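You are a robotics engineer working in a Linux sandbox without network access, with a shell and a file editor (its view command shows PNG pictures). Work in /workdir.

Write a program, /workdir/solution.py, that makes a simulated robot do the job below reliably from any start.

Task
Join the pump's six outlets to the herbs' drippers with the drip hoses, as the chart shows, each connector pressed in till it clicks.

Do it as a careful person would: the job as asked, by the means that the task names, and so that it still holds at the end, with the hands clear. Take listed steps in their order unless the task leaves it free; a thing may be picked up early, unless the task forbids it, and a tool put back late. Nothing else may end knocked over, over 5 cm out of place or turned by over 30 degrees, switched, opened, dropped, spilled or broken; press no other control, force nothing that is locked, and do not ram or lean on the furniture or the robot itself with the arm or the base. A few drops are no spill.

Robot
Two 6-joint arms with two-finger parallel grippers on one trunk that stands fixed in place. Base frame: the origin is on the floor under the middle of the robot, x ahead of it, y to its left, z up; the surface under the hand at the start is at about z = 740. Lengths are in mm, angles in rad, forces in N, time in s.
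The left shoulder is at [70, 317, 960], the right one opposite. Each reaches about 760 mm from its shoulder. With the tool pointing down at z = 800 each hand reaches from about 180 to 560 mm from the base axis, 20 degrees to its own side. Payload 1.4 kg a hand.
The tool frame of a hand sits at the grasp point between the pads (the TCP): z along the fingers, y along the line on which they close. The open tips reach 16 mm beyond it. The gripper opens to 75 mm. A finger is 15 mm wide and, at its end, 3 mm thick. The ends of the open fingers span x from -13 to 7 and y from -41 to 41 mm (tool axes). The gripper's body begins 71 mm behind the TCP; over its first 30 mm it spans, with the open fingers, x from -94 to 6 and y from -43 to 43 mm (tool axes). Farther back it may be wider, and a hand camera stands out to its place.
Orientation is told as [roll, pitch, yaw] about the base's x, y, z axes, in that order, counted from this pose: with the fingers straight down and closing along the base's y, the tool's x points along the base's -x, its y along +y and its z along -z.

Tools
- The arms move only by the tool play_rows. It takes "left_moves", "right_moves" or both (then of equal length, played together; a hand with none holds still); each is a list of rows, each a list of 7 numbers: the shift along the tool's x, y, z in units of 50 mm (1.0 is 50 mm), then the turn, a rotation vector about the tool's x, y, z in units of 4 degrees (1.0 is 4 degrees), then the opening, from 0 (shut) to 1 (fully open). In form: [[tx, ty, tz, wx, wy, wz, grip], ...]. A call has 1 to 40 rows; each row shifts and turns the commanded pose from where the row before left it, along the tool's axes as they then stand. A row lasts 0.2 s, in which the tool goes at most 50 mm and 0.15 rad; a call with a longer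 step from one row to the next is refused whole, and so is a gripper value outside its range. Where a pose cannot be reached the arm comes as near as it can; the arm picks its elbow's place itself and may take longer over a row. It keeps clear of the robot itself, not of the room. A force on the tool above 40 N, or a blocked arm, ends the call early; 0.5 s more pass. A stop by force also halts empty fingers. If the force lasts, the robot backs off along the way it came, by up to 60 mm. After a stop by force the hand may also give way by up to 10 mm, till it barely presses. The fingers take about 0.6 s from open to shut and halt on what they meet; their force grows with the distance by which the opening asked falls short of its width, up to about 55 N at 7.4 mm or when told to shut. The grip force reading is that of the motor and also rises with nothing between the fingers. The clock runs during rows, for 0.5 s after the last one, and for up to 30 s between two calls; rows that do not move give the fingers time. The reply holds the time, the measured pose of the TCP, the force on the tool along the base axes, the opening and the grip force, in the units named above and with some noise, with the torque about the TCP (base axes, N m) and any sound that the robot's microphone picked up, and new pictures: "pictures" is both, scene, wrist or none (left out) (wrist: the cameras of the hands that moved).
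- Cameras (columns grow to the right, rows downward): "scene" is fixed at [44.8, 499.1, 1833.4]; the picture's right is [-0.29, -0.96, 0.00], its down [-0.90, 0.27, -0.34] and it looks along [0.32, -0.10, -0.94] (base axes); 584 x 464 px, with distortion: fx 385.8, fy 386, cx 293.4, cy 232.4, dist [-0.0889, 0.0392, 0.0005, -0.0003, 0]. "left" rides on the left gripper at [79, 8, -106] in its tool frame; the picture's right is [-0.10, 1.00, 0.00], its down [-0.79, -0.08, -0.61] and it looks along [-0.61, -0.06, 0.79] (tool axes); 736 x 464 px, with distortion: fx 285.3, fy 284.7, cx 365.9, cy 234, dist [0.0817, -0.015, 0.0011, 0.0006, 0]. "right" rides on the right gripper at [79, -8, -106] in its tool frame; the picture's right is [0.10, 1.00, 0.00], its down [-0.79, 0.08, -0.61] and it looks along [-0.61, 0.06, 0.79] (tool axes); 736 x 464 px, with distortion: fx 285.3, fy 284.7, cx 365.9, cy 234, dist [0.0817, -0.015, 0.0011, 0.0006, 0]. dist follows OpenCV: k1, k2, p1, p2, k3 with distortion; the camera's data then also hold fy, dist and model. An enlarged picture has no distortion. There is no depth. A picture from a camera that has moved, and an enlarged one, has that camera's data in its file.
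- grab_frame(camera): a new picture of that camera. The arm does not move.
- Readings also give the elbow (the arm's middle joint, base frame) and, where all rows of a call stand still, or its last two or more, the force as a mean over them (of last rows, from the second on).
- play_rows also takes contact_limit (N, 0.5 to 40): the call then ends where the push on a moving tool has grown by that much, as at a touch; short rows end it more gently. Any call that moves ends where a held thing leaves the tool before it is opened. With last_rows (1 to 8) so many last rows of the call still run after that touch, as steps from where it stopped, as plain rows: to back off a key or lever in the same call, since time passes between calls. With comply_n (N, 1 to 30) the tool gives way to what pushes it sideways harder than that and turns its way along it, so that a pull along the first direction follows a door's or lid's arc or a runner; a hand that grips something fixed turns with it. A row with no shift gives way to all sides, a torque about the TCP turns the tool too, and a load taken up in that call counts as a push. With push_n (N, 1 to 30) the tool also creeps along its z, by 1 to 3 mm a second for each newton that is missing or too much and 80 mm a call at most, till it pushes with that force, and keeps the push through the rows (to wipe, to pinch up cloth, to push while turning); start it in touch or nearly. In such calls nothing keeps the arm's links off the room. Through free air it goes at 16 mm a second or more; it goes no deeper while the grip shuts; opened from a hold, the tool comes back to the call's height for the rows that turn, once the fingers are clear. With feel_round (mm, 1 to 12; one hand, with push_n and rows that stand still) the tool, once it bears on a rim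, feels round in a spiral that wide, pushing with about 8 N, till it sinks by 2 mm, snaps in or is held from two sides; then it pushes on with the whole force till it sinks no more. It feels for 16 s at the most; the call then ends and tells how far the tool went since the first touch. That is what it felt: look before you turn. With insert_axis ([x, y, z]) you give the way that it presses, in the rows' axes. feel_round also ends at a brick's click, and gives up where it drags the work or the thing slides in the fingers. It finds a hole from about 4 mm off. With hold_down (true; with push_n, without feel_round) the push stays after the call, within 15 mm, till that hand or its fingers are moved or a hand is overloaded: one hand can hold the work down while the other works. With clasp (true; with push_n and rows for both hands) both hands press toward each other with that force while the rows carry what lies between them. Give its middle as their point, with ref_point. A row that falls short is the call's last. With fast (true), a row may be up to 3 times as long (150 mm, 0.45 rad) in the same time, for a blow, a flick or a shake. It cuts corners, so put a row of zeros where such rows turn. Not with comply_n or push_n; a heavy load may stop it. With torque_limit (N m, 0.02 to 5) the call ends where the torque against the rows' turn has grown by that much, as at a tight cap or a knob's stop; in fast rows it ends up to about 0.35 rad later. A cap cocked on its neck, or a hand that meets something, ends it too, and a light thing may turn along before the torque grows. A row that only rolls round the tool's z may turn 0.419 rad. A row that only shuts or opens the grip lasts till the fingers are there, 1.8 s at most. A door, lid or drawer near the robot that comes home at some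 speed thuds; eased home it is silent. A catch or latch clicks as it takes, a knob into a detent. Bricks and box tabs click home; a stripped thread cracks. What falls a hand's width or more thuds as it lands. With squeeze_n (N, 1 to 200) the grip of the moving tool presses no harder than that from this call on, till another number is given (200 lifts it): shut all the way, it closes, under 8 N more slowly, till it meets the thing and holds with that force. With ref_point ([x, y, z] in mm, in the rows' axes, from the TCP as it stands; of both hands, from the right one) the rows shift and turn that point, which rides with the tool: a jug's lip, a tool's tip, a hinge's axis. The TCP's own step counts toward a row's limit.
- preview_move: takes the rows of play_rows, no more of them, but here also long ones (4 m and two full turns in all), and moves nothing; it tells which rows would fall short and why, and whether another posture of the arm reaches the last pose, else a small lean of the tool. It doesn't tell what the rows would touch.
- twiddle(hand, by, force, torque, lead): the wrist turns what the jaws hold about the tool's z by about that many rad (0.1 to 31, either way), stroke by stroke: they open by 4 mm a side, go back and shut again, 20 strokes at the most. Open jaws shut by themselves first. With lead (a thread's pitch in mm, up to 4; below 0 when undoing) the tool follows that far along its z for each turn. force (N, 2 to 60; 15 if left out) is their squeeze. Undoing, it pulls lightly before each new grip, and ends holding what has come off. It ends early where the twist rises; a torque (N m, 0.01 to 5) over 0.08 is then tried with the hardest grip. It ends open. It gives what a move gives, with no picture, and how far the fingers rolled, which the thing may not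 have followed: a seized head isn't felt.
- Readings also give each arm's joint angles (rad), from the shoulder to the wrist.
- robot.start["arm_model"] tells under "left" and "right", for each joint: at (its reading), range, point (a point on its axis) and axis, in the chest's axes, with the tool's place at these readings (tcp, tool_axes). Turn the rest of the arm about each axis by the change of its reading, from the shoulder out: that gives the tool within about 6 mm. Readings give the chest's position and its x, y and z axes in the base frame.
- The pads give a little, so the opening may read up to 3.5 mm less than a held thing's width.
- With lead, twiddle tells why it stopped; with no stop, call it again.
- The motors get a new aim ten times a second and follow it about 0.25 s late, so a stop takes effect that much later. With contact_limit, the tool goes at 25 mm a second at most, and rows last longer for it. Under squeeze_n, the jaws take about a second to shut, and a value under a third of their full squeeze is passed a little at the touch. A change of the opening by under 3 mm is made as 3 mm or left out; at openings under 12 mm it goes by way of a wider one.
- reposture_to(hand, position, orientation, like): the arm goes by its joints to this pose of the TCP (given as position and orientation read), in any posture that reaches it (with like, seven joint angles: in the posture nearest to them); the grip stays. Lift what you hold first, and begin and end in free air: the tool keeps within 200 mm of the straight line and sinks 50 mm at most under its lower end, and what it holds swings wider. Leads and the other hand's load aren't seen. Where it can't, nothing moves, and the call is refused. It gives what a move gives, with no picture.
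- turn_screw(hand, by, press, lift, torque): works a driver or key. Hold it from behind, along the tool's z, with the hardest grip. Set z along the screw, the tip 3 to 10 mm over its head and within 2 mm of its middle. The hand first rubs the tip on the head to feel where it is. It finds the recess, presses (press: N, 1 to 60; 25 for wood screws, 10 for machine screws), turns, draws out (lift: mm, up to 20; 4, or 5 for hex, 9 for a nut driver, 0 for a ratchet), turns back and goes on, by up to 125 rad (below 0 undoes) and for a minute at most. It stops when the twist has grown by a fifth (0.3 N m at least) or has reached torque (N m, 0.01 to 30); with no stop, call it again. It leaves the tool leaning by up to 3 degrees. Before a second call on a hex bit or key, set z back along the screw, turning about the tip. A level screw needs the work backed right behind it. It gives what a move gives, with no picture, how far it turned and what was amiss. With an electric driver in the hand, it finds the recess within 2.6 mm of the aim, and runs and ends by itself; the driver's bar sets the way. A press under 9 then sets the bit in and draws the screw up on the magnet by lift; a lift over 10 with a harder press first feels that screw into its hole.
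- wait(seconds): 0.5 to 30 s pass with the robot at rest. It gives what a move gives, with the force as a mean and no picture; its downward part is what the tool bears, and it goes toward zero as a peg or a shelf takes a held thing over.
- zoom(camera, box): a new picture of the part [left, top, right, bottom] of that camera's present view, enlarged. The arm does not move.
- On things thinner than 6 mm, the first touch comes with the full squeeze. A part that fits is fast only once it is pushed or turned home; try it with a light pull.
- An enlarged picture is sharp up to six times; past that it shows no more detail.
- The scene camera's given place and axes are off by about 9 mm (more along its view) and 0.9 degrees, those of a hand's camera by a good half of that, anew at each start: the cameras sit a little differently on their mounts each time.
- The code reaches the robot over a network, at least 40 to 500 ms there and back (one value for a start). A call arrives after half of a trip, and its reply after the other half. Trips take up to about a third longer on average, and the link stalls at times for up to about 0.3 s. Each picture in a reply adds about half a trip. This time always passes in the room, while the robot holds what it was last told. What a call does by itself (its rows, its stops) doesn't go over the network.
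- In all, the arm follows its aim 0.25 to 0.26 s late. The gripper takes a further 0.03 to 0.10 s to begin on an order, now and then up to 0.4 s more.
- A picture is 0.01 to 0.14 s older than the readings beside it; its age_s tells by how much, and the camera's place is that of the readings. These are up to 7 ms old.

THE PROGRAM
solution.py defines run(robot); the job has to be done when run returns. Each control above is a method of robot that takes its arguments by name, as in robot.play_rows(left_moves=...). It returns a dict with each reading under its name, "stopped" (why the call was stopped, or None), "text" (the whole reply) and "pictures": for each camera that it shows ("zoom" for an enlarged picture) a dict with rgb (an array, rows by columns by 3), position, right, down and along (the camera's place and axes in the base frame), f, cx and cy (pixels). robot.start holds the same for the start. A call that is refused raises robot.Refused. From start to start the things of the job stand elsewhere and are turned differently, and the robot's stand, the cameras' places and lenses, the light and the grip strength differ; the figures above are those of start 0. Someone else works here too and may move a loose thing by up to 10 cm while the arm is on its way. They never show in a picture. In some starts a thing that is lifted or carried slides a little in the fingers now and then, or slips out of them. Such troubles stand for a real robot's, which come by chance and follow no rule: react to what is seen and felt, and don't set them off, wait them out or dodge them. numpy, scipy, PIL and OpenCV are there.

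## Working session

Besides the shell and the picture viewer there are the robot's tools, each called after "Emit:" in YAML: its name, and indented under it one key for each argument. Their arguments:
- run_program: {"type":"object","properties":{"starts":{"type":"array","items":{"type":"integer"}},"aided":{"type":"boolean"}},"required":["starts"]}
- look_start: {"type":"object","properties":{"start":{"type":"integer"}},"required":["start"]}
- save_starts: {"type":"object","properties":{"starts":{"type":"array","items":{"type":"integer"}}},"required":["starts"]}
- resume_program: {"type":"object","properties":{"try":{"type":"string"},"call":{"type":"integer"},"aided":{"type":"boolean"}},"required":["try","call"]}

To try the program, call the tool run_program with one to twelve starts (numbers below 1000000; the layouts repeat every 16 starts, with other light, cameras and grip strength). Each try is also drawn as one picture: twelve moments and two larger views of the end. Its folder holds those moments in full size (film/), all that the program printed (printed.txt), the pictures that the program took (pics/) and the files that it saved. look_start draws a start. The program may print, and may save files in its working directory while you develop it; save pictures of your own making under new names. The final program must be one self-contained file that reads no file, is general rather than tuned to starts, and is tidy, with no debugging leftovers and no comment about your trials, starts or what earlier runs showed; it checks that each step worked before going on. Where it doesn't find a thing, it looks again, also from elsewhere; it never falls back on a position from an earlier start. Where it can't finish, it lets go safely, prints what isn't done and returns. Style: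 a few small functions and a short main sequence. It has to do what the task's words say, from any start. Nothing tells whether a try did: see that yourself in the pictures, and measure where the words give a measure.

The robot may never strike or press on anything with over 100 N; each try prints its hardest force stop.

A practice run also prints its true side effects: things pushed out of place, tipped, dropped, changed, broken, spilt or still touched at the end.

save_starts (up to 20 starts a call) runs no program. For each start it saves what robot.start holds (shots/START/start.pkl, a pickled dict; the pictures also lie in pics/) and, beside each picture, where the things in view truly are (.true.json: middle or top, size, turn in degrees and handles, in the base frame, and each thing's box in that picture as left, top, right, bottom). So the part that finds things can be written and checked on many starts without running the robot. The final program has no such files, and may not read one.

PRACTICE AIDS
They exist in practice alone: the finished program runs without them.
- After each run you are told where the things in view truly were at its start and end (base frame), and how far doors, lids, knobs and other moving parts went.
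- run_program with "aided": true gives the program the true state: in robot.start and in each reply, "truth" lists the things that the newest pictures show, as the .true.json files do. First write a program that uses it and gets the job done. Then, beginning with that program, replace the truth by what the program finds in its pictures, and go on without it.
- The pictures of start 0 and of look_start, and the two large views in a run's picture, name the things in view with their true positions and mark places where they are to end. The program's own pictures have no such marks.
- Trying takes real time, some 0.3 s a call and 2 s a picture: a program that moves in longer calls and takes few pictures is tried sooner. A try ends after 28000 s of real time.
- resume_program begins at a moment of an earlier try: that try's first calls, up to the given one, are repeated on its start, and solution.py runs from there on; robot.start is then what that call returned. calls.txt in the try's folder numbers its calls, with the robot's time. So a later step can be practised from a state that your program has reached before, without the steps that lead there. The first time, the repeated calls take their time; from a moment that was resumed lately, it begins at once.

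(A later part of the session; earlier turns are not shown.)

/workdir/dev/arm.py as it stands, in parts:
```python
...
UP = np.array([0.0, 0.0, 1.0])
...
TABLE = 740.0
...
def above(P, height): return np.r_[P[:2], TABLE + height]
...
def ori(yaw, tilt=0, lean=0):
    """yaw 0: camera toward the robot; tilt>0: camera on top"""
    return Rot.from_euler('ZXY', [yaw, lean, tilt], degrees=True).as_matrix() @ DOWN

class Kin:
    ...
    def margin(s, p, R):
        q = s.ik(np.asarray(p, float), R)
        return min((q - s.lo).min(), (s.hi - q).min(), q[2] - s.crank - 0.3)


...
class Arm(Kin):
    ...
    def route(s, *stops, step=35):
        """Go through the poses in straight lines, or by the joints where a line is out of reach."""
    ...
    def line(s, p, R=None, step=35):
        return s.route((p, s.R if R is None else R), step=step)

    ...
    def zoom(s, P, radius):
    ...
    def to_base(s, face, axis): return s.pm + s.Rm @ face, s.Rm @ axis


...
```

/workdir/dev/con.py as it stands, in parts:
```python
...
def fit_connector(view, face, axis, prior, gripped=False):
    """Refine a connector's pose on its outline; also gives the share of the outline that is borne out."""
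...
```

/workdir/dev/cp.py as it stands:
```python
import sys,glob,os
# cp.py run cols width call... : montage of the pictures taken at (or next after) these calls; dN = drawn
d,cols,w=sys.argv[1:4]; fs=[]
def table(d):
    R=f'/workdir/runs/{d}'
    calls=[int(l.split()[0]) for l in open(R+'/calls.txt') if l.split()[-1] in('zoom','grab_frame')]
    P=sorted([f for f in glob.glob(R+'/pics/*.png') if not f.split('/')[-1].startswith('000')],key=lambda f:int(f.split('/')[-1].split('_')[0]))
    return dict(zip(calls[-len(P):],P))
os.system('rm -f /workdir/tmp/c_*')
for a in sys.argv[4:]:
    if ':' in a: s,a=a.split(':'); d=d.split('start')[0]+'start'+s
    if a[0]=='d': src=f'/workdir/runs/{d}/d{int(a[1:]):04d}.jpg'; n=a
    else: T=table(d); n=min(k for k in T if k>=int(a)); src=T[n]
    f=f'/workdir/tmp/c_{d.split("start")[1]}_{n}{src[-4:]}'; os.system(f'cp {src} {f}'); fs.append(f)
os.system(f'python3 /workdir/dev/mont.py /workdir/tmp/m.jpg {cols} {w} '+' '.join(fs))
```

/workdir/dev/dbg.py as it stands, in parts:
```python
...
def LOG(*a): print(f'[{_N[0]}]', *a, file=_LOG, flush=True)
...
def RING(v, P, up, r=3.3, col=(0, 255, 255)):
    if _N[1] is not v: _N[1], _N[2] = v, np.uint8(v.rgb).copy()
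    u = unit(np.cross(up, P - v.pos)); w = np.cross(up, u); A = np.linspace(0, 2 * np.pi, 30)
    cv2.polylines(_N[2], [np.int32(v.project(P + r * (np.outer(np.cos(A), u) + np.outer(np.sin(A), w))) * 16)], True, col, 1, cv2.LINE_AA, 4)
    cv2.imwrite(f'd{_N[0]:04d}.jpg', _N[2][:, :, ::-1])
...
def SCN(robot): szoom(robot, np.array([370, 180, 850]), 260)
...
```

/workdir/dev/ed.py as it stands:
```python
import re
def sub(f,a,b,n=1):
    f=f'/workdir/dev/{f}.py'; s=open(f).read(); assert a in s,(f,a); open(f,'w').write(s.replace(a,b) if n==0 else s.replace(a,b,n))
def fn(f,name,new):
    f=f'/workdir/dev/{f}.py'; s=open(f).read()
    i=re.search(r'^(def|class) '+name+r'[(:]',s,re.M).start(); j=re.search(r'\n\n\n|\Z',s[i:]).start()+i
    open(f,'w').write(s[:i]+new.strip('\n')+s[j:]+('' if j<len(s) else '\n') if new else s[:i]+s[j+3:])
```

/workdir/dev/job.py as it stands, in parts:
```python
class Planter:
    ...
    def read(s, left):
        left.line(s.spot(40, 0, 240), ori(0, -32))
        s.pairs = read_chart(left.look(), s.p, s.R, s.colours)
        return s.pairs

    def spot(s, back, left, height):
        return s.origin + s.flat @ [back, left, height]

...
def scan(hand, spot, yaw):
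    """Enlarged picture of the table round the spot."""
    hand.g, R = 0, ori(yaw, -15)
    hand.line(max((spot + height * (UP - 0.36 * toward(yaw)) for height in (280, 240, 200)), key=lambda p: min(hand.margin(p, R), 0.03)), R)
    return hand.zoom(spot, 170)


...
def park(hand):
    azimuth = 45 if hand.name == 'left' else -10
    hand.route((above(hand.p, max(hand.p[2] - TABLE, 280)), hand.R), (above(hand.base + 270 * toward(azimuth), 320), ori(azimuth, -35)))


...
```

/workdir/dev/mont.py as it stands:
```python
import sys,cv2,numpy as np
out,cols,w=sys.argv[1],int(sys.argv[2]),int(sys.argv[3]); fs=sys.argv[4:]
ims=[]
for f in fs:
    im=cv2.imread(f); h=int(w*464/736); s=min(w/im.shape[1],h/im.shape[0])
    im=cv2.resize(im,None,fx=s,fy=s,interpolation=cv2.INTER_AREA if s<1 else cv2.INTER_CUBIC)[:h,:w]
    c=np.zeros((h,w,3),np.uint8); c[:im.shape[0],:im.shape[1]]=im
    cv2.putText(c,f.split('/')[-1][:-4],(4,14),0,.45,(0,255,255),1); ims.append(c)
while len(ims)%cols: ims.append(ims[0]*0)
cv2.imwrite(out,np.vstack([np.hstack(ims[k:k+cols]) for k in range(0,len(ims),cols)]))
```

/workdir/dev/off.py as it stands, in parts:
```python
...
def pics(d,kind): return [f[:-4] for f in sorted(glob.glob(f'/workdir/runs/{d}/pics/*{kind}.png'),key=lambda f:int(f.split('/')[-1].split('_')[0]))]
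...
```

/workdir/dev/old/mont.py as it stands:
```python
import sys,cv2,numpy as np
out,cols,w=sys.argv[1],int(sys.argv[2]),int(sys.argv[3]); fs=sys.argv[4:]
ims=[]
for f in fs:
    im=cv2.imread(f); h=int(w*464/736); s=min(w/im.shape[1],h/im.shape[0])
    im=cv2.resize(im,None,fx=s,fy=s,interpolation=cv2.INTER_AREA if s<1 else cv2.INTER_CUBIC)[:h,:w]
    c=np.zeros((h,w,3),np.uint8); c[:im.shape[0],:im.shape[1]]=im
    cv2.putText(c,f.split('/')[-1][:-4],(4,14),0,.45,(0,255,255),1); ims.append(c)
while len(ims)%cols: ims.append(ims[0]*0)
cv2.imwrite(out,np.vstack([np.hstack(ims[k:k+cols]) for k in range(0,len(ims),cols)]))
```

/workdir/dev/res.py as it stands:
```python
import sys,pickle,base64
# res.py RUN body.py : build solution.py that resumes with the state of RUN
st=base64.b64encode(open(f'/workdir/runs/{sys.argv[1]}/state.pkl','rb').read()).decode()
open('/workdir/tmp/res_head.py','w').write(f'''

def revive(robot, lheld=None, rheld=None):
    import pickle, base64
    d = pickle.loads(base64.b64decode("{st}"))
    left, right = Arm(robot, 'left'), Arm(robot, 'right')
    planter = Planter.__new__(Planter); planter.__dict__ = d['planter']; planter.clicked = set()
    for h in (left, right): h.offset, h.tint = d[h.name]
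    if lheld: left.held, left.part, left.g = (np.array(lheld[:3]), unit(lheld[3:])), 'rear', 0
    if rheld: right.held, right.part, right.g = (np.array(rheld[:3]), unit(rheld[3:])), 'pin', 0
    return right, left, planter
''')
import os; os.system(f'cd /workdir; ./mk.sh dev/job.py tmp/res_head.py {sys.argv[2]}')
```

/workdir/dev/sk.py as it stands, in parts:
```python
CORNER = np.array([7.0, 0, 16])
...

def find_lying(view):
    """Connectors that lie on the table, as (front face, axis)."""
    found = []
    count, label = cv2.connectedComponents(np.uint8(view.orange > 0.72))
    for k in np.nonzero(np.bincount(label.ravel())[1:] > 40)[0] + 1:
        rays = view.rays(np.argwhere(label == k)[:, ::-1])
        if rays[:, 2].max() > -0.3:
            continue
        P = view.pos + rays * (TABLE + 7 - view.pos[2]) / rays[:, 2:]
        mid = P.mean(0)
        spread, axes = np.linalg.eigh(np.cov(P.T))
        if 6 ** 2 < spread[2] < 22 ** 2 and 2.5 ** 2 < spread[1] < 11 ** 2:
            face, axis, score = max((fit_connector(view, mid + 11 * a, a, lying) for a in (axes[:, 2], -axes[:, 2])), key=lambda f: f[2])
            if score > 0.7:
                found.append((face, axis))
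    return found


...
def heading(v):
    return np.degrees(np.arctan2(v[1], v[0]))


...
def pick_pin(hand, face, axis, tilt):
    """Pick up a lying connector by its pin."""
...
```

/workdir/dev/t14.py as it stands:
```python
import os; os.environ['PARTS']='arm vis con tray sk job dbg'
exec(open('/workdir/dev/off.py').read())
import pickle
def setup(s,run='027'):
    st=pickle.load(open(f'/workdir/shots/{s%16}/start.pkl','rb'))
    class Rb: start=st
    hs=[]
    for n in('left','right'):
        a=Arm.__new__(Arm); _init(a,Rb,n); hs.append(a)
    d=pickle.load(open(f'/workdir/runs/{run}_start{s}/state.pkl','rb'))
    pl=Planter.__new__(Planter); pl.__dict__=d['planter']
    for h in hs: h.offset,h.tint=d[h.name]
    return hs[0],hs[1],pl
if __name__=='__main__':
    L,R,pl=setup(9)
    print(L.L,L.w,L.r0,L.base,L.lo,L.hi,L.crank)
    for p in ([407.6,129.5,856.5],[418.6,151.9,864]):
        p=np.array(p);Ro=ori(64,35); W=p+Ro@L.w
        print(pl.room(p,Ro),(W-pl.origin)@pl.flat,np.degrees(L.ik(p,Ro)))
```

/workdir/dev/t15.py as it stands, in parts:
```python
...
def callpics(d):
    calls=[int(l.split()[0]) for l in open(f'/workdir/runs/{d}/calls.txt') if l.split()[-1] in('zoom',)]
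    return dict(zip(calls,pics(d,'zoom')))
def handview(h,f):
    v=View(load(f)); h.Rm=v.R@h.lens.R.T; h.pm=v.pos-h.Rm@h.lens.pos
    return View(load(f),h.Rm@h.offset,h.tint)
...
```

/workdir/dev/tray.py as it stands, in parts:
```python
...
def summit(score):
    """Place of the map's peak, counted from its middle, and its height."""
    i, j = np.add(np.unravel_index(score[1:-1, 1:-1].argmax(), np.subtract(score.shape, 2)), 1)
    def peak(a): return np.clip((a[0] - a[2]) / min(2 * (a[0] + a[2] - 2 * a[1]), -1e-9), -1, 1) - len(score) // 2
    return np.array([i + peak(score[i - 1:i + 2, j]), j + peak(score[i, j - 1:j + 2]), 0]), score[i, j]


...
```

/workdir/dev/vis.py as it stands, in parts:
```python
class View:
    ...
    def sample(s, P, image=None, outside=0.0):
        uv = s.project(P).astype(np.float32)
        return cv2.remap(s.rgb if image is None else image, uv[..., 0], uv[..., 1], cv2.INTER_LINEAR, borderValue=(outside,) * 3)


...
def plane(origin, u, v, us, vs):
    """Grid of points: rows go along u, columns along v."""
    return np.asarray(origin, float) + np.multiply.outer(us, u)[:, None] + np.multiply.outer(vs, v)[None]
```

View /workdir/tmp/m.jpg

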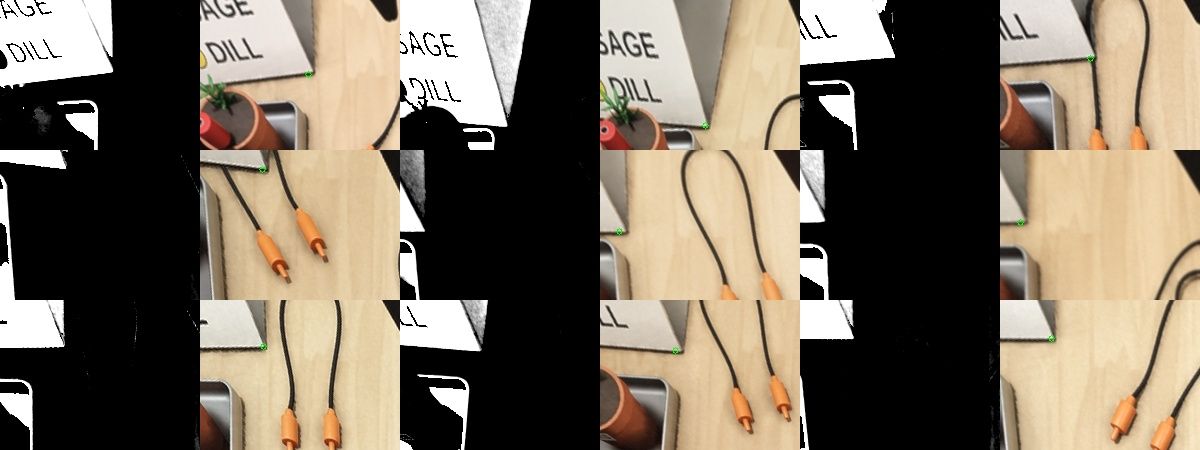

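```bash
cd /workdir; python3 - <<'E'
exec(open('dev/ed.py').read())
fn('tray','chart_corner','''
def chart_corner(view, P, R, reach):
    """Where near P the chart's right front corner stands on the table; None if it does not show."""
    span = np.arange(-reach - 20, reach + 21)
    rgb = view.sample(plane(P, R[:, 0], R[:, 1], span, span)) + 8
    tinge, lit = 1 - rgb[..., 2] / rgb[..., 0], rgb[..., 0] > 0.35 * np.percentile(rgb[..., 0], 75)
    grey = np.float32(lit * np.clip(2.5 - 3 * tinge / np.percentile(tinge[lit], 70), 0, 1))
    corner = np.full((41, 41), -1 / 800, np.float32)
    corner[:10], corner[10:20, 20:], corner[20:, 20:] = 0, -1 / 300, 1 / 441
    place, score = summit(cv2.matchTemplate(grey, corner, cv2.TM_CCORR))
    LOG('corner', P, place, score); RING(view, P + R @ place, UP)
    return P + R @ place if score > 0.6 else None
''')
E
cat > dev/e17.py <<'E'


def run(robot):
    right, left, planter = revive(robot)
    park(left)
    view = scan(right, planter.bench + [20, 0, 0], 10)
    corner = chart_corner(view, planter.spot(180, -210, 0), planter.flat, 90)
    cs = sorted(find_lying(view), key=lambda c: np.linalg.norm(c[0] - corner))[:2]
    face, axis = min(cs, key=lambda c: c[0][1])
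    pick_pin(right, face, axis, -32)
    corner = corner - face + right.to_base(*right.held)[0]
    out = -planter.flat[:, 1]
    R = ori(70, -40)
    right.line(above(corner + 150 * out, 50), R, step=20)
    left.g = 0
    S = ori(35 + heading(planter.flat[:, 0]), -45)
    c = planter.spot(180, -210, 0)
    for height, gap, reach in ((130, 60, 70), (60, 40, 30), (18, 30, 20)):
        p = c + planter.flat @ [25, -gap, height] - S @ CORNER
        LOG('margin', left.margin(p, S))
        left.line(p, S, step=20)
        k = chart_corner(left.zoom(c, reach + 30), c, planter.flat, reach)
        c = c if k is None else k
    left.line(c + planter.flat @ [25, -18, 18] - S @ CORNER, S, step=5)
    left.zoom(c, 60); SCN(robot)
    for L in range(190, 350, 8):
        right.line(above(corner + L * out + [10, 0, 0], 50), R, step=8)
        if L % 24 == 22: left.zoom(c, 60)
        if -right.force @ out > 22: break
    left.zoom(c, 60); SCN(robot)
E
python3 dev/res.py 031_start3 dev/e17.py
```

```text
(no output)
```

Emit:
resume_program:
  try: "031_start3"
  call: 39
  aided: true

```text
start 3: the program ran to its end; ended at 96 s after 28 calls; force stops 0; side effects: dp hose5 a is still touched; dp chart is still touched; picture: runs/032_start3/film.png
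truly, at the start (base frame, mm): drip hose middle [426.0, -112.0, 742.0]; hose connector middle [342.0, -157.0, 747.0], turned 104.0 degrees; hose connector middle [331.0, -118.0, 747.0], turned -72.0 degrees; drip hose middle [427.0, 619.0, 744.0]; hose connector middle [386.0, 705.0, 747.0], turned 11.0 degrees; hose connector middle [424.0, 715.0, 747.0], turned 15.0 degrees; drip hose middle [482.0, 613.0, 742.0]; hose connector middle [460.0, 706.0, 747.0], turned -2.0 degrees; hose connector middle [500.0, 706.0, 747.0], turned -177.0 degrees; drip hose middle [556.0, 624.0, 742.0]; hose connector middle [534.0, 716.0, 747.0], turned -1.0 degrees; hose connector middle [574.0, 717.0, 747.0], turned -176.0 degrees; drip hose middle [547.0, 64.0, 745.0]; hose connector middle [475.0, 3.0, 747.0], turned -60.0 degrees; hose connector middle [454.0, 37.0, 747.0], turned 123.0 degrees; drip hose middle [590.0, -178.0, 742.0]
truly, at the end (base frame, mm): drip hose middle [426.0, -112.0, 742.0]; hose connector middle [342.0, -157.0, 747.0], turned 104.0 degrees; hose connector middle [331.0, -118.0, 747.0], turned -72.0 degrees; drip hose middle [427.0, 619.0, 744.0]; hose connector middle [386.0, 705.0, 747.0], turned 11.0 degrees; hose connector middle [424.0, 715.0, 747.0], turned 15.0 degrees; drip hose middle [482.0, 613.0, 742.0]; hose connector middle [460.0, 706.0, 747.0], turned -2.0 degrees; hose connector middle [500.0, 706.0, 747.0], turned -177.0 degrees; drip hose middle [556.0, 624.0, 742.0]; hose connector middle [534.0, 716.0, 747.0], turned -1.0 degrees; hose connector middle [574.0, 717.0, 747.0], turned -176.0 degrees; drip hose middle [593.0, 62.0, 758.0]; hose connector middle [583.0, -46.0, 776.0], turned 64.0 degrees; hose connector middle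 [476.0, 49.0, 747.0], turned -67.0 degrees; drip hose middle [590.0, -178.0, 742.0]
<run_path>.Trouble: the left hand fell short
```

```bash
cd /workdir; grep -av "^  \|truth" runs/032_start3/log.txt | sed -n '1,8p;26,50p' | cut -c1-200; python3 dev/cp.py 032_start3 3 600 d3 d23 d25
```

```text
[3] L t 62.8 2 cmd [ 251.1  490.9 1060. ] err [-0.1  0.8 -0.4] [ 0.1  0.1 -0.1] F [-1.1 -0.6 -0.8] w 74.9  
[4] R t 64.3 4 cmd [ 290.7 -127.5 1020. ] err [-0.3 -0.8  0.9] [ 0.1 -0.2  0.2] F [1.8 1.3 2.4] w 0.0  
[5] corner [538.01  87.77 740.  ] [50.99  5.06  0.  ] 0.9011245
[6] R t 67.3 9 cmd [470.7  12.8 850.5] err [ 2.6 -1.2  2.6] [ 0.4 -0.2 -0.2] F [-3.8 -4.1  0.3] w 26.0  
[7] fit [470.79  18.65 760.38] [-0.85 -0.52 -0.1 ] moved [-17.6   -5.27  -9.15] 0.96
[8] R t 68.7 2 cmd [452.9   7.7 789.4] err [2.3 1.1 1.6] [ 0.5 -0.2  0.2] F [ 0.6 -1.   1.1] w 26.0  
[9] fit [464.88  18.38 761.41] [-0.85 -0.52 -0.09] moved [-5.91 -0.27  1.03] 0.96
[10] R t 70.2 3 cmd [447.1   7.4 777.4] err [1.3 1.  1.9] [ 0.6 -0.2  0.2] F [-0.1 -0.3  0.9] w 20.0  
[25] margin 0.1762451735808031
[26] L t 94.8 4 cmd [574.9  53.6 816.3] err [ 6.5 -1.3  8.9] [-0.3 -1.7  0. ] F [-1.7 -1.1  3. ] w 0.0  
[27] corner [552.84  96.17 740.  ] [ -1.9  -19.46   0.  ] 0.7980044
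[27] margin 0.16578397453323174
[28] L t 96.1 3 cmd [573.5  44.1 774.3] err [ 9.1  6.3 27.8] [ 0.6 -2.2  0.4] F [ 1.5 -3.   3.5] w 0.0  ['left hand out of reach, approached as far as the arm can: row 2 (row 2: the arm would meet the
[28] Traceback (most recent call last):
<run_path>.Trouble: the left hand fell short
cp: cannot stat '/workdir/runs/032_start3/d0003.jpg': No such file or directory
cp: cannot stat '/workdir/runs/032_start3/d0023.jpg': No such file or directory
[ WARN:0@0.007] global loadsave.cpp:275 findDecoder imread_('/workdir/tmp/c_3_d3.jpg'): can't open/read file: check file path/integrity
Traceback (most recent call last):
  File "/workdir/dev/mont.py", line 5, in <module>
    im=cv2.imread(f); h=int(w*464/736); s=min(w/im.shape[1],h/im.shape[0])
                                                ^^^^^^^^
AttributeError: 'NoneType' object has no attribute 'shape'
```

```bash
cd /workdir; grep -a "would meet" runs/032_start3/log.txt | cut -c150-500; grep -a "corner\|^\[2[2-4]\]" runs/032_start3/log.txt | cut -c1-160; ls runs/032_start3/*.jpg; python3 dev/cp.py 032_start3 3 600 d5 d25 d27
```

```text
s the arm can: row 2 (row 2: the arm would meet the other arm; short by 4.0 mm and 0.0 rad)']
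[5] corner [538.01  87.77 740.  ] [50.99  5.06  0.  ] 0.9011245
[22] R t 84.1 3 cmd [453.7  11.5 809.4] err [ 1.7 -1.  -1.9] [ 0.2  0.1 -0. ] F [ 0.9 -0.3 -2. ] w 3.4  
[23] R t 86.4 8 cmd [573.4 -61.1 790. ] err [1.4 1.4 2.7] [ 0.2 -0.2 -0.1] F [-4.9 -1.1  0.5] w 3.4  
[23] margin -0.3
[24] L t 93.1 30 cmd [561.2  25.3 886.3] err [0.5 2.1 4.3] [ 0.  -0.1 -0. ] F [ 2.  -0.1  1.9] w 0.0  
[25] corner [538.01  87.77 740.  ] [15.26  7.6   0.  ] 0.7462485
[27] corner [552.84  96.17 740.  ] [ -1.9  -19.46   0.  ] 0.7980044
runs/032_start3/d0005.jpg
runs/032_start3/d0007.jpg
runs/032_start3/d0009.jpg
runs/032_start3/d0017.jpg
runs/032_start3/d0025.jpg
runs/032_start3/d0027.jpg
```

View /workdir/tmp/m.jpg

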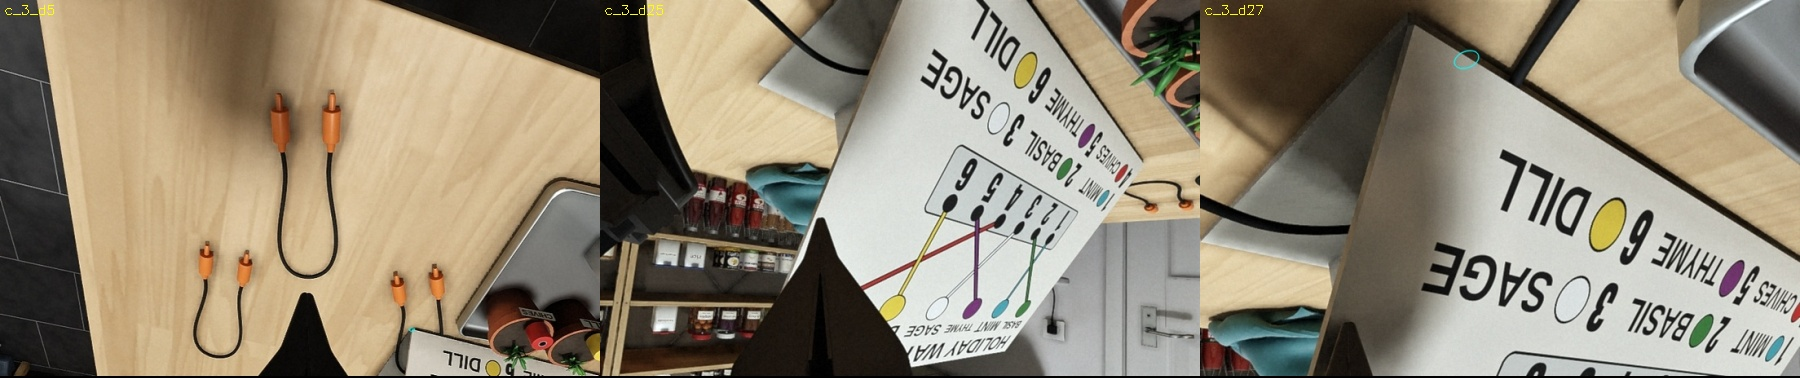

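```bash
cd /workdir; python3 - <<'E'
exec(open('dev/ed.py').read())
sub('tray','np.percentile(tinge[lit], 70)','np.median(tinge[:reach, :reach])')
E
cat > dev/e17.py <<'E'


def run(robot):
    right, left, planter = revive(robot)
    park(left)
    view = scan(right, planter.bench + [20, 0, 0], 10)
    corner = chart_corner(view, planter.spot(180, -210, 0), planter.flat, 90)
    cs = sorted(find_lying(view), key=lambda c: np.linalg.norm(c[0] - corner))[:2]
    face, axis = min(cs, key=lambda c: c[0][1])
    pick_pin(right, face, axis, -32)
    corner = corner - face + right.to_base(*right.held)[0]
    out = -planter.flat[:, 1]
    R = ori(80, -50)
    right.line(above(corner + 170 * out, 40), R, step=20)
    left.g = 0
    yaw = heading(planter.flat[:, 0])
    c = planter.spot(180, -220, 0)
    left.line(c + planter.flat @ [-10, 0, 130], ori(yaw, -15))
    c = chart_corner(left.zoom(c, 90), c, planter.flat, 60)
    for L in range(180, 330, 10):
        right.line(above(corner + L * out, 40), R)
        k = chart_corner(left.zoom(c, 60), c, planter.flat, 30)
        if np.linalg.norm(k - c) > 3: break
    c = k
    S = ori(yaw + 15, -50)
    left.route(*((c + planter.flat @ at - S @ CORNER, S) for at in ((10, -25, 130), (40, -25, 100), (30, -20, 28))), step=15)
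    left.zoom(c, 60); SCN(robot)
    for L in range(L, L + 130, 8):
        right.line(above(corner + L * out, 40), R, step=8)
        if L % 24 < 8: left.zoom(c, 60)
        if -right.force @ out > 24: break
    left.zoom(c, 60); SCN(robot)
E
python3 dev/res.py 031_start3 dev/e17.py
```

```text
(no output)
```

Emit:
resume_program:
  try: "031_start3"
  call: 39
  aided: true

```text
start 3: the program ran to its end; ended at 83 s after 18 calls; force stops 0; side effects: none; picture: runs/033_start3/film.png
truly, at the start (base frame, mm): drip hose middle [426.0, -112.0, 742.0]; hose connector middle [342.0, -157.0, 747.0], turned 104.0 degrees; hose connector middle [331.0, -118.0, 747.0], turned -72.0 degrees; drip hose middle [427.0, 619.0, 744.0]; hose connector middle [386.0, 705.0, 747.0], turned 11.0 degrees; hose connector middle [424.0, 715.0, 747.0], turned 15.0 degrees; drip hose middle [482.0, 613.0, 742.0]; hose connector middle [460.0, 706.0, 747.0], turned -2.0 degrees; hose connector middle [500.0, 706.0, 747.0], turned -177.0 degrees; drip hose middle [556.0, 624.0, 742.0]; hose connector middle [534.0, 716.0, 747.0], turned -1.0 degrees; hose connector middle [574.0, 717.0, 747.0], turned -176.0 degrees; drip hose middle [547.0, 64.0, 745.0]; hose connector middle [475.0, 3.0, 747.0], turned -60.0 degrees; hose connector middle [454.0, 37.0, 747.0], turned 123.0 degrees; drip hose middle [590.0, -178.0, 742.0]
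truly, at the end (base frame, mm): drip hose middle [426.0, -112.0, 742.0]; hose connector middle [342.0, -157.0, 747.0], turned 104.0 degrees; hose connector middle [331.0, -118.0, 747.0], turned -72.0 degrees; drip hose middle [427.0, 619.0, 744.0]; hose connector middle [386.0, 705.0, 747.0], turned 11.0 degrees; hose connector middle [424.0, 715.0, 747.0], turned 15.0 degrees; drip hose middle [482.0, 613.0, 742.0]; hose connector middle [460.0, 706.0, 747.0], turned -2.0 degrees; hose connector middle [500.0, 706.0, 747.0], turned -177.0 degrees; drip hose middle [556.0, 624.0, 742.0]; hose connector middle [534.0, 716.0, 747.0], turned -1.0 degrees; hose connector middle [574.0, 717.0, 747.0], turned -176.0 degrees; drip hose middle [547.0, 63.0, 745.0]; hose connector middle [473.0, 4.0, 747.0], turned 138.0 degrees; hose connector middle [454.0, 37.0, 747.0], turned 123.0 degrees; drip hose middle [590.0, -178.0, 742.0]
<run_path>.Trouble: a connector is not where it was
```

```bash
cd /workdir; grep -av "^  \|truth" runs/033_start3/log.txt | sed -n '4,30p' | cut -c1-160; grep -a "^\[1[0-9]\]" runs/032_start3/log.txt | grep -av truth| cut -c1-160; n=$(ls runs/033_start3/d*.jpg | tail -1 | grep -o "[1-9][0-9]*\.jpg" | tr -d .jpg); python3 dev/cp.py 033_start3 3 600 d9 $n d$n
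```

```text
[6] R t 69.8 21 cmd [524.8  47.2 852.3] err [-0.1 -0.2  0.3] [ 0.  -0.3 -0.2] F [4.9 4.1 1. ] w 26.0  
[7] fit [491.12  32.71 758.89] [0.84 0.52 0.14] moved [-16.01  -3.31 -12.48] 0.63
[8] R t 71.2 2 cmd [508.9  43.7 787.9] err [2.  0.7 1. ] [ 0.3 -0.6 -0.1] F [-2.1 -2.8  0.5] w 26.0  
[9] fit [485.36  33.56 757.17] [0.85 0.52 0.13] moved [-5.76  0.85 -1.72] 0.42
[10] R t 72.8 3 cmd [503.2  44.4 773.1] err [1.9 0.5 2.9] [ 0.1 -0.4 -0.3] F [-3.4 -4.1  0. ] w 20.0  
[11] R t 74.6 6 cmd [503.2  44.4 773.1] err [ 1.5 -0.5  2.8] [ 0.  -0.3 -0.3] F [ 5.2  4.5 -0.2] w 20.0  
[12] R t 76.5 6 cmd [502.5  44.7 771.8] err [ 3.  -0.3  2.8] [ 0.  -0.4 -0.3] F [-2.7 -2.4  1.1] w 20.0  
[13] R t 78.4 6 cmd [501.4  44.7 771. ] err [3.2 0.4 3.7] [-0.  -0.5 -0.2] F [-3.9 -2.8  1.1] w 20.0  
[14] R t 79.2 1 cmd [501.4  44.7 768.4] err [ 3.3 -0.1  3.9] [-0.  -0.5 -0.2] F [1.9 2.  3.9] w 20.0  
[15] R t 80.2 1 cmd [501.4  44.7 765.8] err [ 3.4 -0.3  5.6] [-0.1 -0.5 -0.2] F [-4.4 -4.2  4.6] w 20.0  
[16] R t 81.1 1 cmd [501.4  44.7 763.2] err [3.5 0.1 8. ] [ 0.  -0.7 -0.3] F [5.  2.5 6.5] w 20.0  
[17] R t 83.0 6 cmd [503.2  44.4 773.2] err [ 3.  -0.9  2.2] [-0.2 -0.6 -0.4] F [-2.5 -3.2  0.2] w 20.0  
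[18] fit [484.17  33.04 756.83] [0.86 0.5  0.11] moved [-1.19 -0.53 -0.33] 0.39
[18] Traceback (most recent call last):
<run_path>.Trouble: a connector is not where it was

[10] R t 70.2 3 cmd [447.1   7.4 777.4] err [1.3 1.  1.9] [ 0.6 -0.2  0.2] F [-0.1 -0.3  0.9] w 20.0  
[11] R t 72.1 6 cmd [447.1   7.4 777.4] err [ 0.7 -0.5  2. ] [ 0.6 -0.2  0. ] F [ 1.6  0.9 -1.1] w 20.0  
[12] R t 73.0 1 cmd [447.1   7.4 774.8] err [0.6 0.2 2.3] [ 0.6 -0.2  0. ] F [-2.6 -2.5  0.9] w 20.0  
[13] R t 73.8 1 cmd [447.1   7.4 772.2] err [0.  0.7 2.8] [ 0.5 -0.1  0.2] F [ 0.1 -0.5  1. ] w 20.0  
[14] R t 74.7 1 cmd [447.1   7.4 769.6] err [ 0.3 -0.2  3. ] [ 0.6 -0.1  0.1] F [-0.1  0.2  0.5] w 20.0  
[15] R t 75.6 1 cmd [447.1   7.4 767. ] err [ 0.6 -0.4  3.4] [ 0.5 -0.  -0. ] F [-4.  -3.3  4.7] w 20.0  
[16] R t 76.8 3 cmd [447.1   7.4 772.4] err [0.8 0.6 0.1] [ 0.6 -0.1  0.1] F [ 0.4  0.2 -2.3] w 20.0  
[17] fit [464.75  18.23 762.42] [-0.85 -0.52 -0.1 ] moved [-0.13 -0.15  1.01] 0.9
[18] R t 78.0 1 cmd [446.9   7.3 772.4] err [1.2 1.  0.7] [ 0.6 -0.1  0.4] F [1.5 1.8 0.4] w 20.0  
[19] R t 79.2 2 cmd [446.9   7.3 772.4] err [1.3 0.3 0.5] [ 0.5 -0.   0.1] F [1.2 1.1 0. ] w 8.1  
```

View /workdir/tmp/m.jpg

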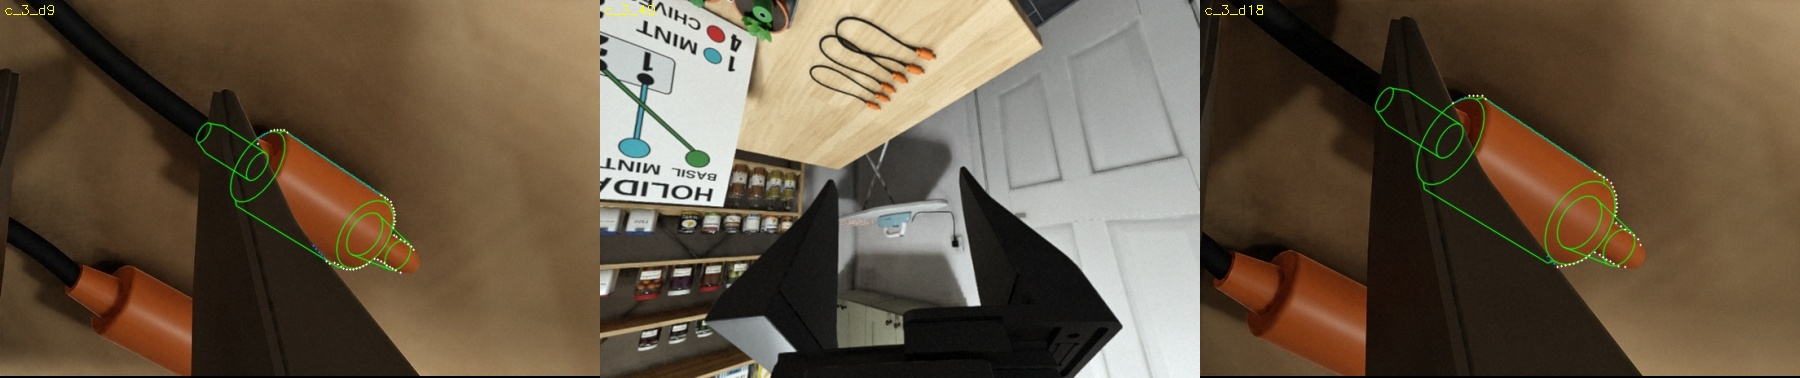

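```bash
cd /workdir; python3 - <<'E'
exec(open('dev/ed.py').read())
sub('sk','''def find_lying(view):''','''def hose_behind(view, face, axis):
    """From 0 to 1: how clearly something dark leaves the connector's rear."""
    red = view.sample(plane(face, -axis, np.cross(axis, UP), (37, 40, 43), np.arange(-8, 9)))[..., 0] + 5
    return 1 - np.mean(red.min(1) / red.max(1))


def find_lying(view):''')
sub('sk','''            face, axis, score = max((fit_connector(view, mid + 11 * a, a, lying) for a in (axes[:, 2], -axes[:, 2])), key=lambda f: f[2])
''','''            fits = [fit_connector(view, mid + 11 * a, a, lying) for a in (axes[:, 2], -axes[:, 2])]
            face, axis, score = max(fits, key=lambda fit: fit[2] + 0.4 * hose_behind(view, *fit[:2]))
''')
E
python3 dev/res.py 031_start3 dev/e17.py
```

```text
(no output)
```

Emit:
resume_program:
  try: "031_start3"
  call: 39
  aided: true

```text
start 3: the program ran to its end; ended at 91 s after 27 calls; force stops 0; side effects: dp hose5 a is still touched; picture: runs/034_start3/film.png
truly, at the start (base frame, mm): drip hose middle [426.0, -112.0, 742.0]; hose connector middle [342.0, -157.0, 747.0], turned 104.0 degrees; hose connector middle [331.0, -118.0, 747.0], turned -72.0 degrees; drip hose middle [427.0, 619.0, 744.0]; hose connector middle [386.0, 705.0, 747.0], turned 11.0 degrees; hose connector middle [424.0, 715.0, 747.0], turned 15.0 degrees; drip hose middle [482.0, 613.0, 742.0]; hose connector middle [460.0, 706.0, 747.0], turned -2.0 degrees; hose connector middle [500.0, 706.0, 747.0], turned -177.0 degrees; drip hose middle [556.0, 624.0, 742.0]; hose connector middle [534.0, 716.0, 747.0], turned -1.0 degrees; hose connector middle [574.0, 717.0, 747.0], turned -176.0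 degrees; drip hose middle [547.0, 64.0, 745.0]; hose connector middle [475.0, 3.0, 747.0], turned -60.0 degrees; hose connector middle [454.0, 37.0, 747.0], turned 123.0 degrees; drip hose middle [590.0, -178.0, 742.0]
truly, at the end (base frame, mm): drip hose middle [426.0, -112.0, 742.0]; hose connector middle [342.0, -157.0, 747.0], turned 104.0 degrees; hose connector middle [331.0, -118.0, 747.0], turned -72.0 degrees; drip hose middle [427.0, 619.0, 744.0]; hose connector middle [386.0, 705.0, 747.0], turned 11.0 degrees; hose connector middle [424.0, 715.0, 747.0], turned 15.0 degrees; drip hose middle [482.0, 613.0, 742.0]; hose connector middle [460.0, 706.0, 747.0], turned -2.0 degrees; hose connector middle [500.0, 706.0, 747.0], turned -177.0 degrees; drip hose middle [556.0, 624.0, 742.0]; hose connector middle [534.0, 716.0, 747.0], turned -1.0 degrees; hose connector middle [574.0, 717.0, 747.0], turned -176.0 degrees; drip hose middle [568.0, 49.0, 762.0]; hose connector middle [575.0, -73.0, 774.0], turned 85.0 degrees; hose connector middle [453.0, 40.0, 747.0], turned -58.0 degrees; drip hose middle [590.0, -178.0, 742.0]
TypeError: unsupported operand type(s) for -: 'NoneType' and 'float'
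```

```bash
cd /workdir; grep -a "corner\|^\[2[2-7]\]" runs/034_start3/log.txt | cut -c1-160; python3 dev/cp.py 034_start3 2 736 d25 d27
```

```text
[5] corner [538.01  87.77 740.  ] [51.08  5.71  0.  ] 0.8897191
[22] R t 83.2 3 cmd [453.4  11.7 808.5] err [ 1.3 -0.8 -2.6] [ 0.1 -0.  -0.2] F [ 0.2  0.  -1.1] w 3.4  
[23] R t 85.5 8 cmd [569.7 -81.9 780. ] err [0.6 1.4 2.6] [ 0.4 -0.4 -0.5] F [-5.2 -1.4  0. ] w 3.4  
[24] L t 89.5 16 cmd [528.6  77.2 870. ] err [-1.   3.5 -3.2] [0.6 0.4 0.3] F [ 3.5 -2.2  0.3] w 0.0  
[25]    truth [([576.0, -65.0, 774.0], 68)]
[25] corner [538.54  77.78 740.  ] [-23.41  36.54   0.  ] 0.76281166
[26] R t 90.6 1 cmd [570.3 -91.8 780. ] err [0.7 0.6 1.9] [ 0.3 -0.2 -0.4] F [-2.6  0.4  0.3] w 3.4  
[27]    truth [([575.0, -73.0, 774.0], 68)]
[27] corner [513.22 113.02 740.  ] [15.83 -6.02  0.  ] 0.5229835
[27] Traceback (most recent call last):
```

View /workdir/tmp/m.jpg

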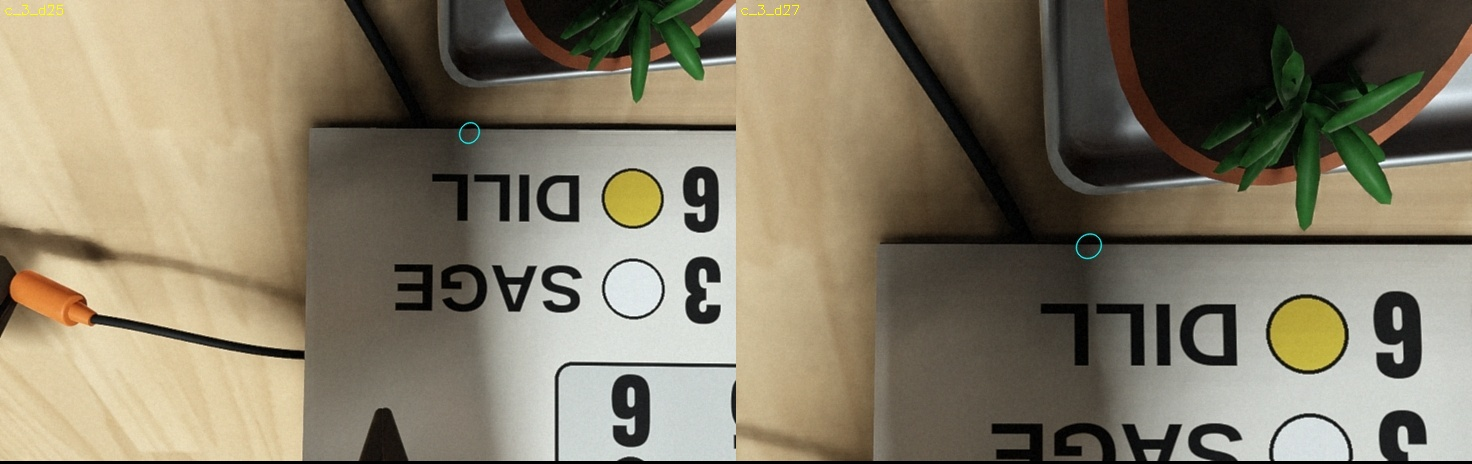

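```bash
cd /workdir; python3 - <<'E'
exec(open('dev/ed.py').read())
sub('tray','span, span)) + 8\n    tinge, lit = 1 - rgb[..., 2] / rgb[..., 0], rgb[..., 0] > 0.35 *','span, span)) + 1\n    tinge, lit = 1 - rgb[..., 2] / rgb[..., 0], rgb[..., 0] > 0.14 *')
sub('e17','''    pick_pin(right''','''    corner = view.pos + (corner - view.pos) * (view.pos[2] - face[2] + 7) / (view.pos[2] - TABLE)
    pick_pin(right''')
sub('e17','''right.to_base(*right.held)[0]''','''right.to_base(*right.held)[0] - [12, 0, 0]''')
E
cat > dev/t21.py <<'E'
exec(open('/workdir/dev/t15.py').read())
LOG=lambda *a: print(*a)
RING=lambda *a: 0
for run,s in [('031',k) for k in (0,1,2,3,5,10,12)]+[('028',6),('028',9)]:
    L,R,pl=setup(s,run); d=f'{run}_start{s}'; cp=callpics(d)
    n=int(re.search(r'\[(\d+)\] lying',open(f'/workdir/runs/{d}/log.txt',errors='ignore').read())[1])
    chart_corner(handview(R,cp[n]),pl.spot(180,-210,0),pl.flat,90)
L,R,pl=setup(3,'031')
for f in pics('034_start3','zoom')[-2:]:
    c=chart_corner(handview(L,f),pl.spot(180,-220,0),pl.flat,60)
    chart_corner(handview(L,f),c,pl.flat,20)
E
python3 dev/t21.py; python3 dev/res.py 031_start3 dev/e17.py
```

```text
corner [469.98 105.13 740.  ] [ -4.34 -42.16   0.  ] 0.9082305
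corner [554.48  55.52 740.  ] [-56.27 -37.08   0.  ] 0.7461882
corner [478.22 116.32 740.  ] [ 10.83 -22.8    0.  ] 0.8898481
corner [538.01  87.77 740.  ] [51.41  4.18  0.  ] 0.852303
corner [506.45 117.37 740.  ] [-11.95  48.03   0.  ] 0.80879295
corner [491.59  73.49 740.  ] [-2.82 48.88  0.  ] 0.8963152
corner [516.66  71.53 740.  ] [22.36  6.77  0.  ] 0.8973987
corner [419.48 171.28 740.  ] [19.21 -5.94  0.  ] 0.8626531
corner [449.34 191.91 740.  ] [30.65 18.04  0.  ] 0.91508245
corner [538.54  77.78 740.  ] [-23.65  36.47   0.  ] 0.77815795
corner [512.98 112.93 740.  ] [-0.41 -0.    0.  ] 0.47721365
corner [538.54  77.78 740.  ] [nan nan  0.] nan
corner None [nan nan  0.] nan<string>:135: RuntimeWarning: divide by zero encountered in divide
<string>:135: RuntimeWarning: invalid value encountered in divide
Traceback (most recent call last):
  File "/workdir/dev/t21.py", line 11, in <module>
    chart_corner(handview(L,f),c,pl.flat,20)
    ~~~~~~~~~~~~^^^^^^^^^^^^^^^^^^^^^^^^^^^^
  File "<string>", line 139, in chart_corner
TypeError: unsupported operand type(s) for +: 'NoneType' and 'float'
```

Emit:
resume_program:
  try: "031_start3"
  call: 39
  aided: true

```text
start 3: the program ran to its end; ended at 90 s after 26 calls; force stops 0; side effects: dp hose5 a is still touched; picture: runs/035_start3/film.png
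truly, at the start (base frame, mm): drip hose middle [426.0, -112.0, 742.0]; hose connector middle [342.0, -157.0, 747.0], turned 104.0 degrees; hose connector middle [331.0, -118.0, 747.0], turned -72.0 degrees; drip hose middle [427.0, 619.0, 744.0]; hose connector middle [386.0, 705.0, 747.0], turned 11.0 degrees; hose connector middle [424.0, 715.0, 747.0], turned 15.0 degrees; drip hose middle [482.0, 613.0, 742.0]; hose connector middle [460.0, 706.0, 747.0], turned -2.0 degrees; hose connector middle [500.0, 706.0, 747.0], turned -177.0 degrees; drip hose middle [556.0, 624.0, 742.0]; hose connector middle [534.0, 716.0, 747.0], turned -1.0 degrees; hose connector middle [574.0, 717.0, 747.0], turned -176.0 degrees; drip hose middle [547.0, 64.0, 745.0]; hose connector middle [475.0, 3.0, 747.0], turned -60.0 degrees; hose connector middle [454.0, 37.0, 747.0], turned 123.0 degrees; drip hose middle [590.0, -178.0, 742.0]
truly, at the end (base frame, mm): drip hose middle [426.0, -112.0, 742.0]; hose connector middle [342.0, -157.0, 747.0], turned 104.0 degrees; hose connector middle [331.0, -118.0, 747.0], turned -72.0 degrees; drip hose middle [427.0, 619.0, 744.0]; hose connector middle [386.0, 705.0, 747.0], turned 11.0 degrees; hose connector middle [424.0, 715.0, 747.0], turned 15.0 degrees; drip hose middle [482.0, 613.0, 742.0]; hose connector middle [460.0, 706.0, 747.0], turned -2.0 degrees; hose connector middle [500.0, 706.0, 747.0], turned -177.0 degrees; drip hose middle [556.0, 624.0, 742.0]; hose connector middle [534.0, 716.0, 747.0], turned -1.0 degrees; hose connector middle [574.0, 717.0, 747.0], turned -176.0 degrees; drip hose middle [555.0, 37.0, 762.0]; hose connector middle [540.0, -88.0, 770.0], turned 78.0 degrees; hose connector middle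 [453.0, 40.0, 747.0], turned -57.0 degrees; drip hose middle [590.0, -178.0, 742.0]
TypeError: unsupported operand type(s) for -: 'NoneType' and 'float'
```

```bash
cd /workdir; cat > dev/t22.py <<'E'
exec(open('/workdir/dev/t15.py').read())
L,R,pl=setup(3,'031')
f=pics('034_start3','zoom')[-2]; v=handview(L,f)
P=pl.spot(180,-220,0)
for back in (-60,-35,-18,-5):
    rgb=v.sample(plane(P,pl.flat[:,0],pl.flat[:,1],[back],np.arange(-70,70,15)))[0]
    print(back,[tuple(int(x) for x in c) for c in rgb]); print('    ',(1-rgb[:,2]/rgb[:,0]).round(2))
E
python3 dev/t22.py; grep -n "def chart_corner" -A8 dev/tray.py
```

```text
-60 [(222, 201, 164), (221, 203, 164), (206, 185, 146), (185, 162, 127), (165, 147, 111), (11, 10, 12), (75, 62, 45), (37, 36, 35), (0, 0, 0), (0, 0, 0)]
     [ 0.26  0.26  0.29  0.32  0.32 -0.12  0.39  0.05   nan   nan]
-35 [(223, 206, 167), (219, 200, 161), (199, 174, 135), (174, 153, 116), (95, 78, 54), (69, 54, 36), (18, 15, 12), (46, 35, 21), (100, 87, 64), (129, 109, 83)]
     [0.25 0.27 0.32 0.33 0.43 0.48 0.33 0.53 0.36 0.35]
-18 [(214, 194, 155), (211, 194, 158), (193, 171, 137), (134, 113, 84), (81, 75, 65), (74, 68, 56), (67, 59, 49), (63, 59, 51), (109, 107, 99), (135, 131, 124)]
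     [0.27 0.25 0.29 0.37 0.2  0.24 0.26 0.19 0.09 0.08]
-5 [(211, 192, 152), (207, 190, 153), (180, 161, 125), (122, 103, 74), (101, 93, 80), (89, 79, 67), (78, 70, 60), (6, 4, 4), (10, 11, 10), (114, 112, 106)]
     [0.28 0.26 0.31 0.39 0.21 0.24 0.23 0.31 0.   0.06]
130:def chart_corner(view, P, R, reach):
131-    """Where near P the chart's right front corner stands on the table; None if it does not show."""
132-    span = np.arange(-reach - 20, reach + 21)
133-    rgb = view.sample(plane(P, R[:, 0], R[:, 1], span, span)) + 1
134-    tinge, lit = 1 - rgb[..., 2] / rgb[..., 0], rgb[..., 0] > 0.14 * np.percentile(rgb[..., 0], 75)
135-    grey = np.float32(lit * np.clip(2.5 - 3 * tinge / np.median(tinge[:reach, :reach]), 0, 1))
136-    corner = np.full((41, 41), -1 / 800, np.float32)
137-    corner[:10], corner[10:20, 20:], corner[20:, 20:] = 0, -1 / 300, 1 / 441
138-    place, score = summit(cv2.matchTemplate(grey, corner, cv2.TM_CCORR))/workdir/dev/t22.py:7: RuntimeWarning: invalid value encountered in divide
  print(back,[tuple(int(x) for x in c) for c in rgb]); print('    ',(1-rgb[:,2]/rgb[:,0]).round(2))
```

```bash
cd /workdir; python3 - <<'E'
exec(open('dev/ed.py').read())
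sub('tray','tinge, lit = 1 - rgb[..., 2] / rgb[..., 0],','tinge, lit = (rgb[..., 0] - rgb[..., 2]) / np.sqrt(rgb[..., 0]),')
sub('tray','np.clip(2.5 - 3 * tinge / np.median(tinge[:reach, :reach]), 0, 1)','np.clip(4 - 5 * tinge / max(np.median(tinge[:reach, :reach]), 1), 0, 1)')
sub('t21',"pics('034_start3','zoom')[-2:]","[pics('034_start3','zoom')[-2],pics('035_start3','zoom')[-2]]")
E
python3 dev/t21.py; python3 dev/res.py 031_start3 dev/e17.py
```

```text
corner [469.98 105.13 740.  ] [ -4.85 -43.89   0.  ] 0.9509908
corner [554.48  55.52 740.  ] [-56.93 -41.53   0.  ] 0.8476224
corner [478.22 116.32 740.  ] [ 10.03 -24.6    0.  ] 0.82279813
corner [538.01  87.77 740.  ] [50.54  1.71  0.  ] 0.8164947
corner [506.45 117.37 740.  ] [-12.88  43.35   0.  ] 0.8992356
corner [491.59  73.49 740.  ] [-3.65 44.03  0.  ] 0.9572949
corner [516.66  71.53 740.  ] [21.83  5.23  0.  ] 0.9360567
corner [419.48 171.28 740.  ] [ 18.21 -13.73   0.  ] 0.9481881
corner [449.34 191.91 740.  ] [29.82 15.77  0.  ] 0.9744985
corner [538.54  77.78 740.  ] [-29.79 -18.03   0.  ] 0.918578
corner [509.76  58.18 740.  ] [ 0.03 -0.02  0.  ] 0.9236661
corner [538.54  77.78 740.  ] [-33.6  -16.32   0.  ] 0.90936625
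corner [505.86  59.69 740.  ] [ 0.03 -0.06  0.  ] 0.91330355
```

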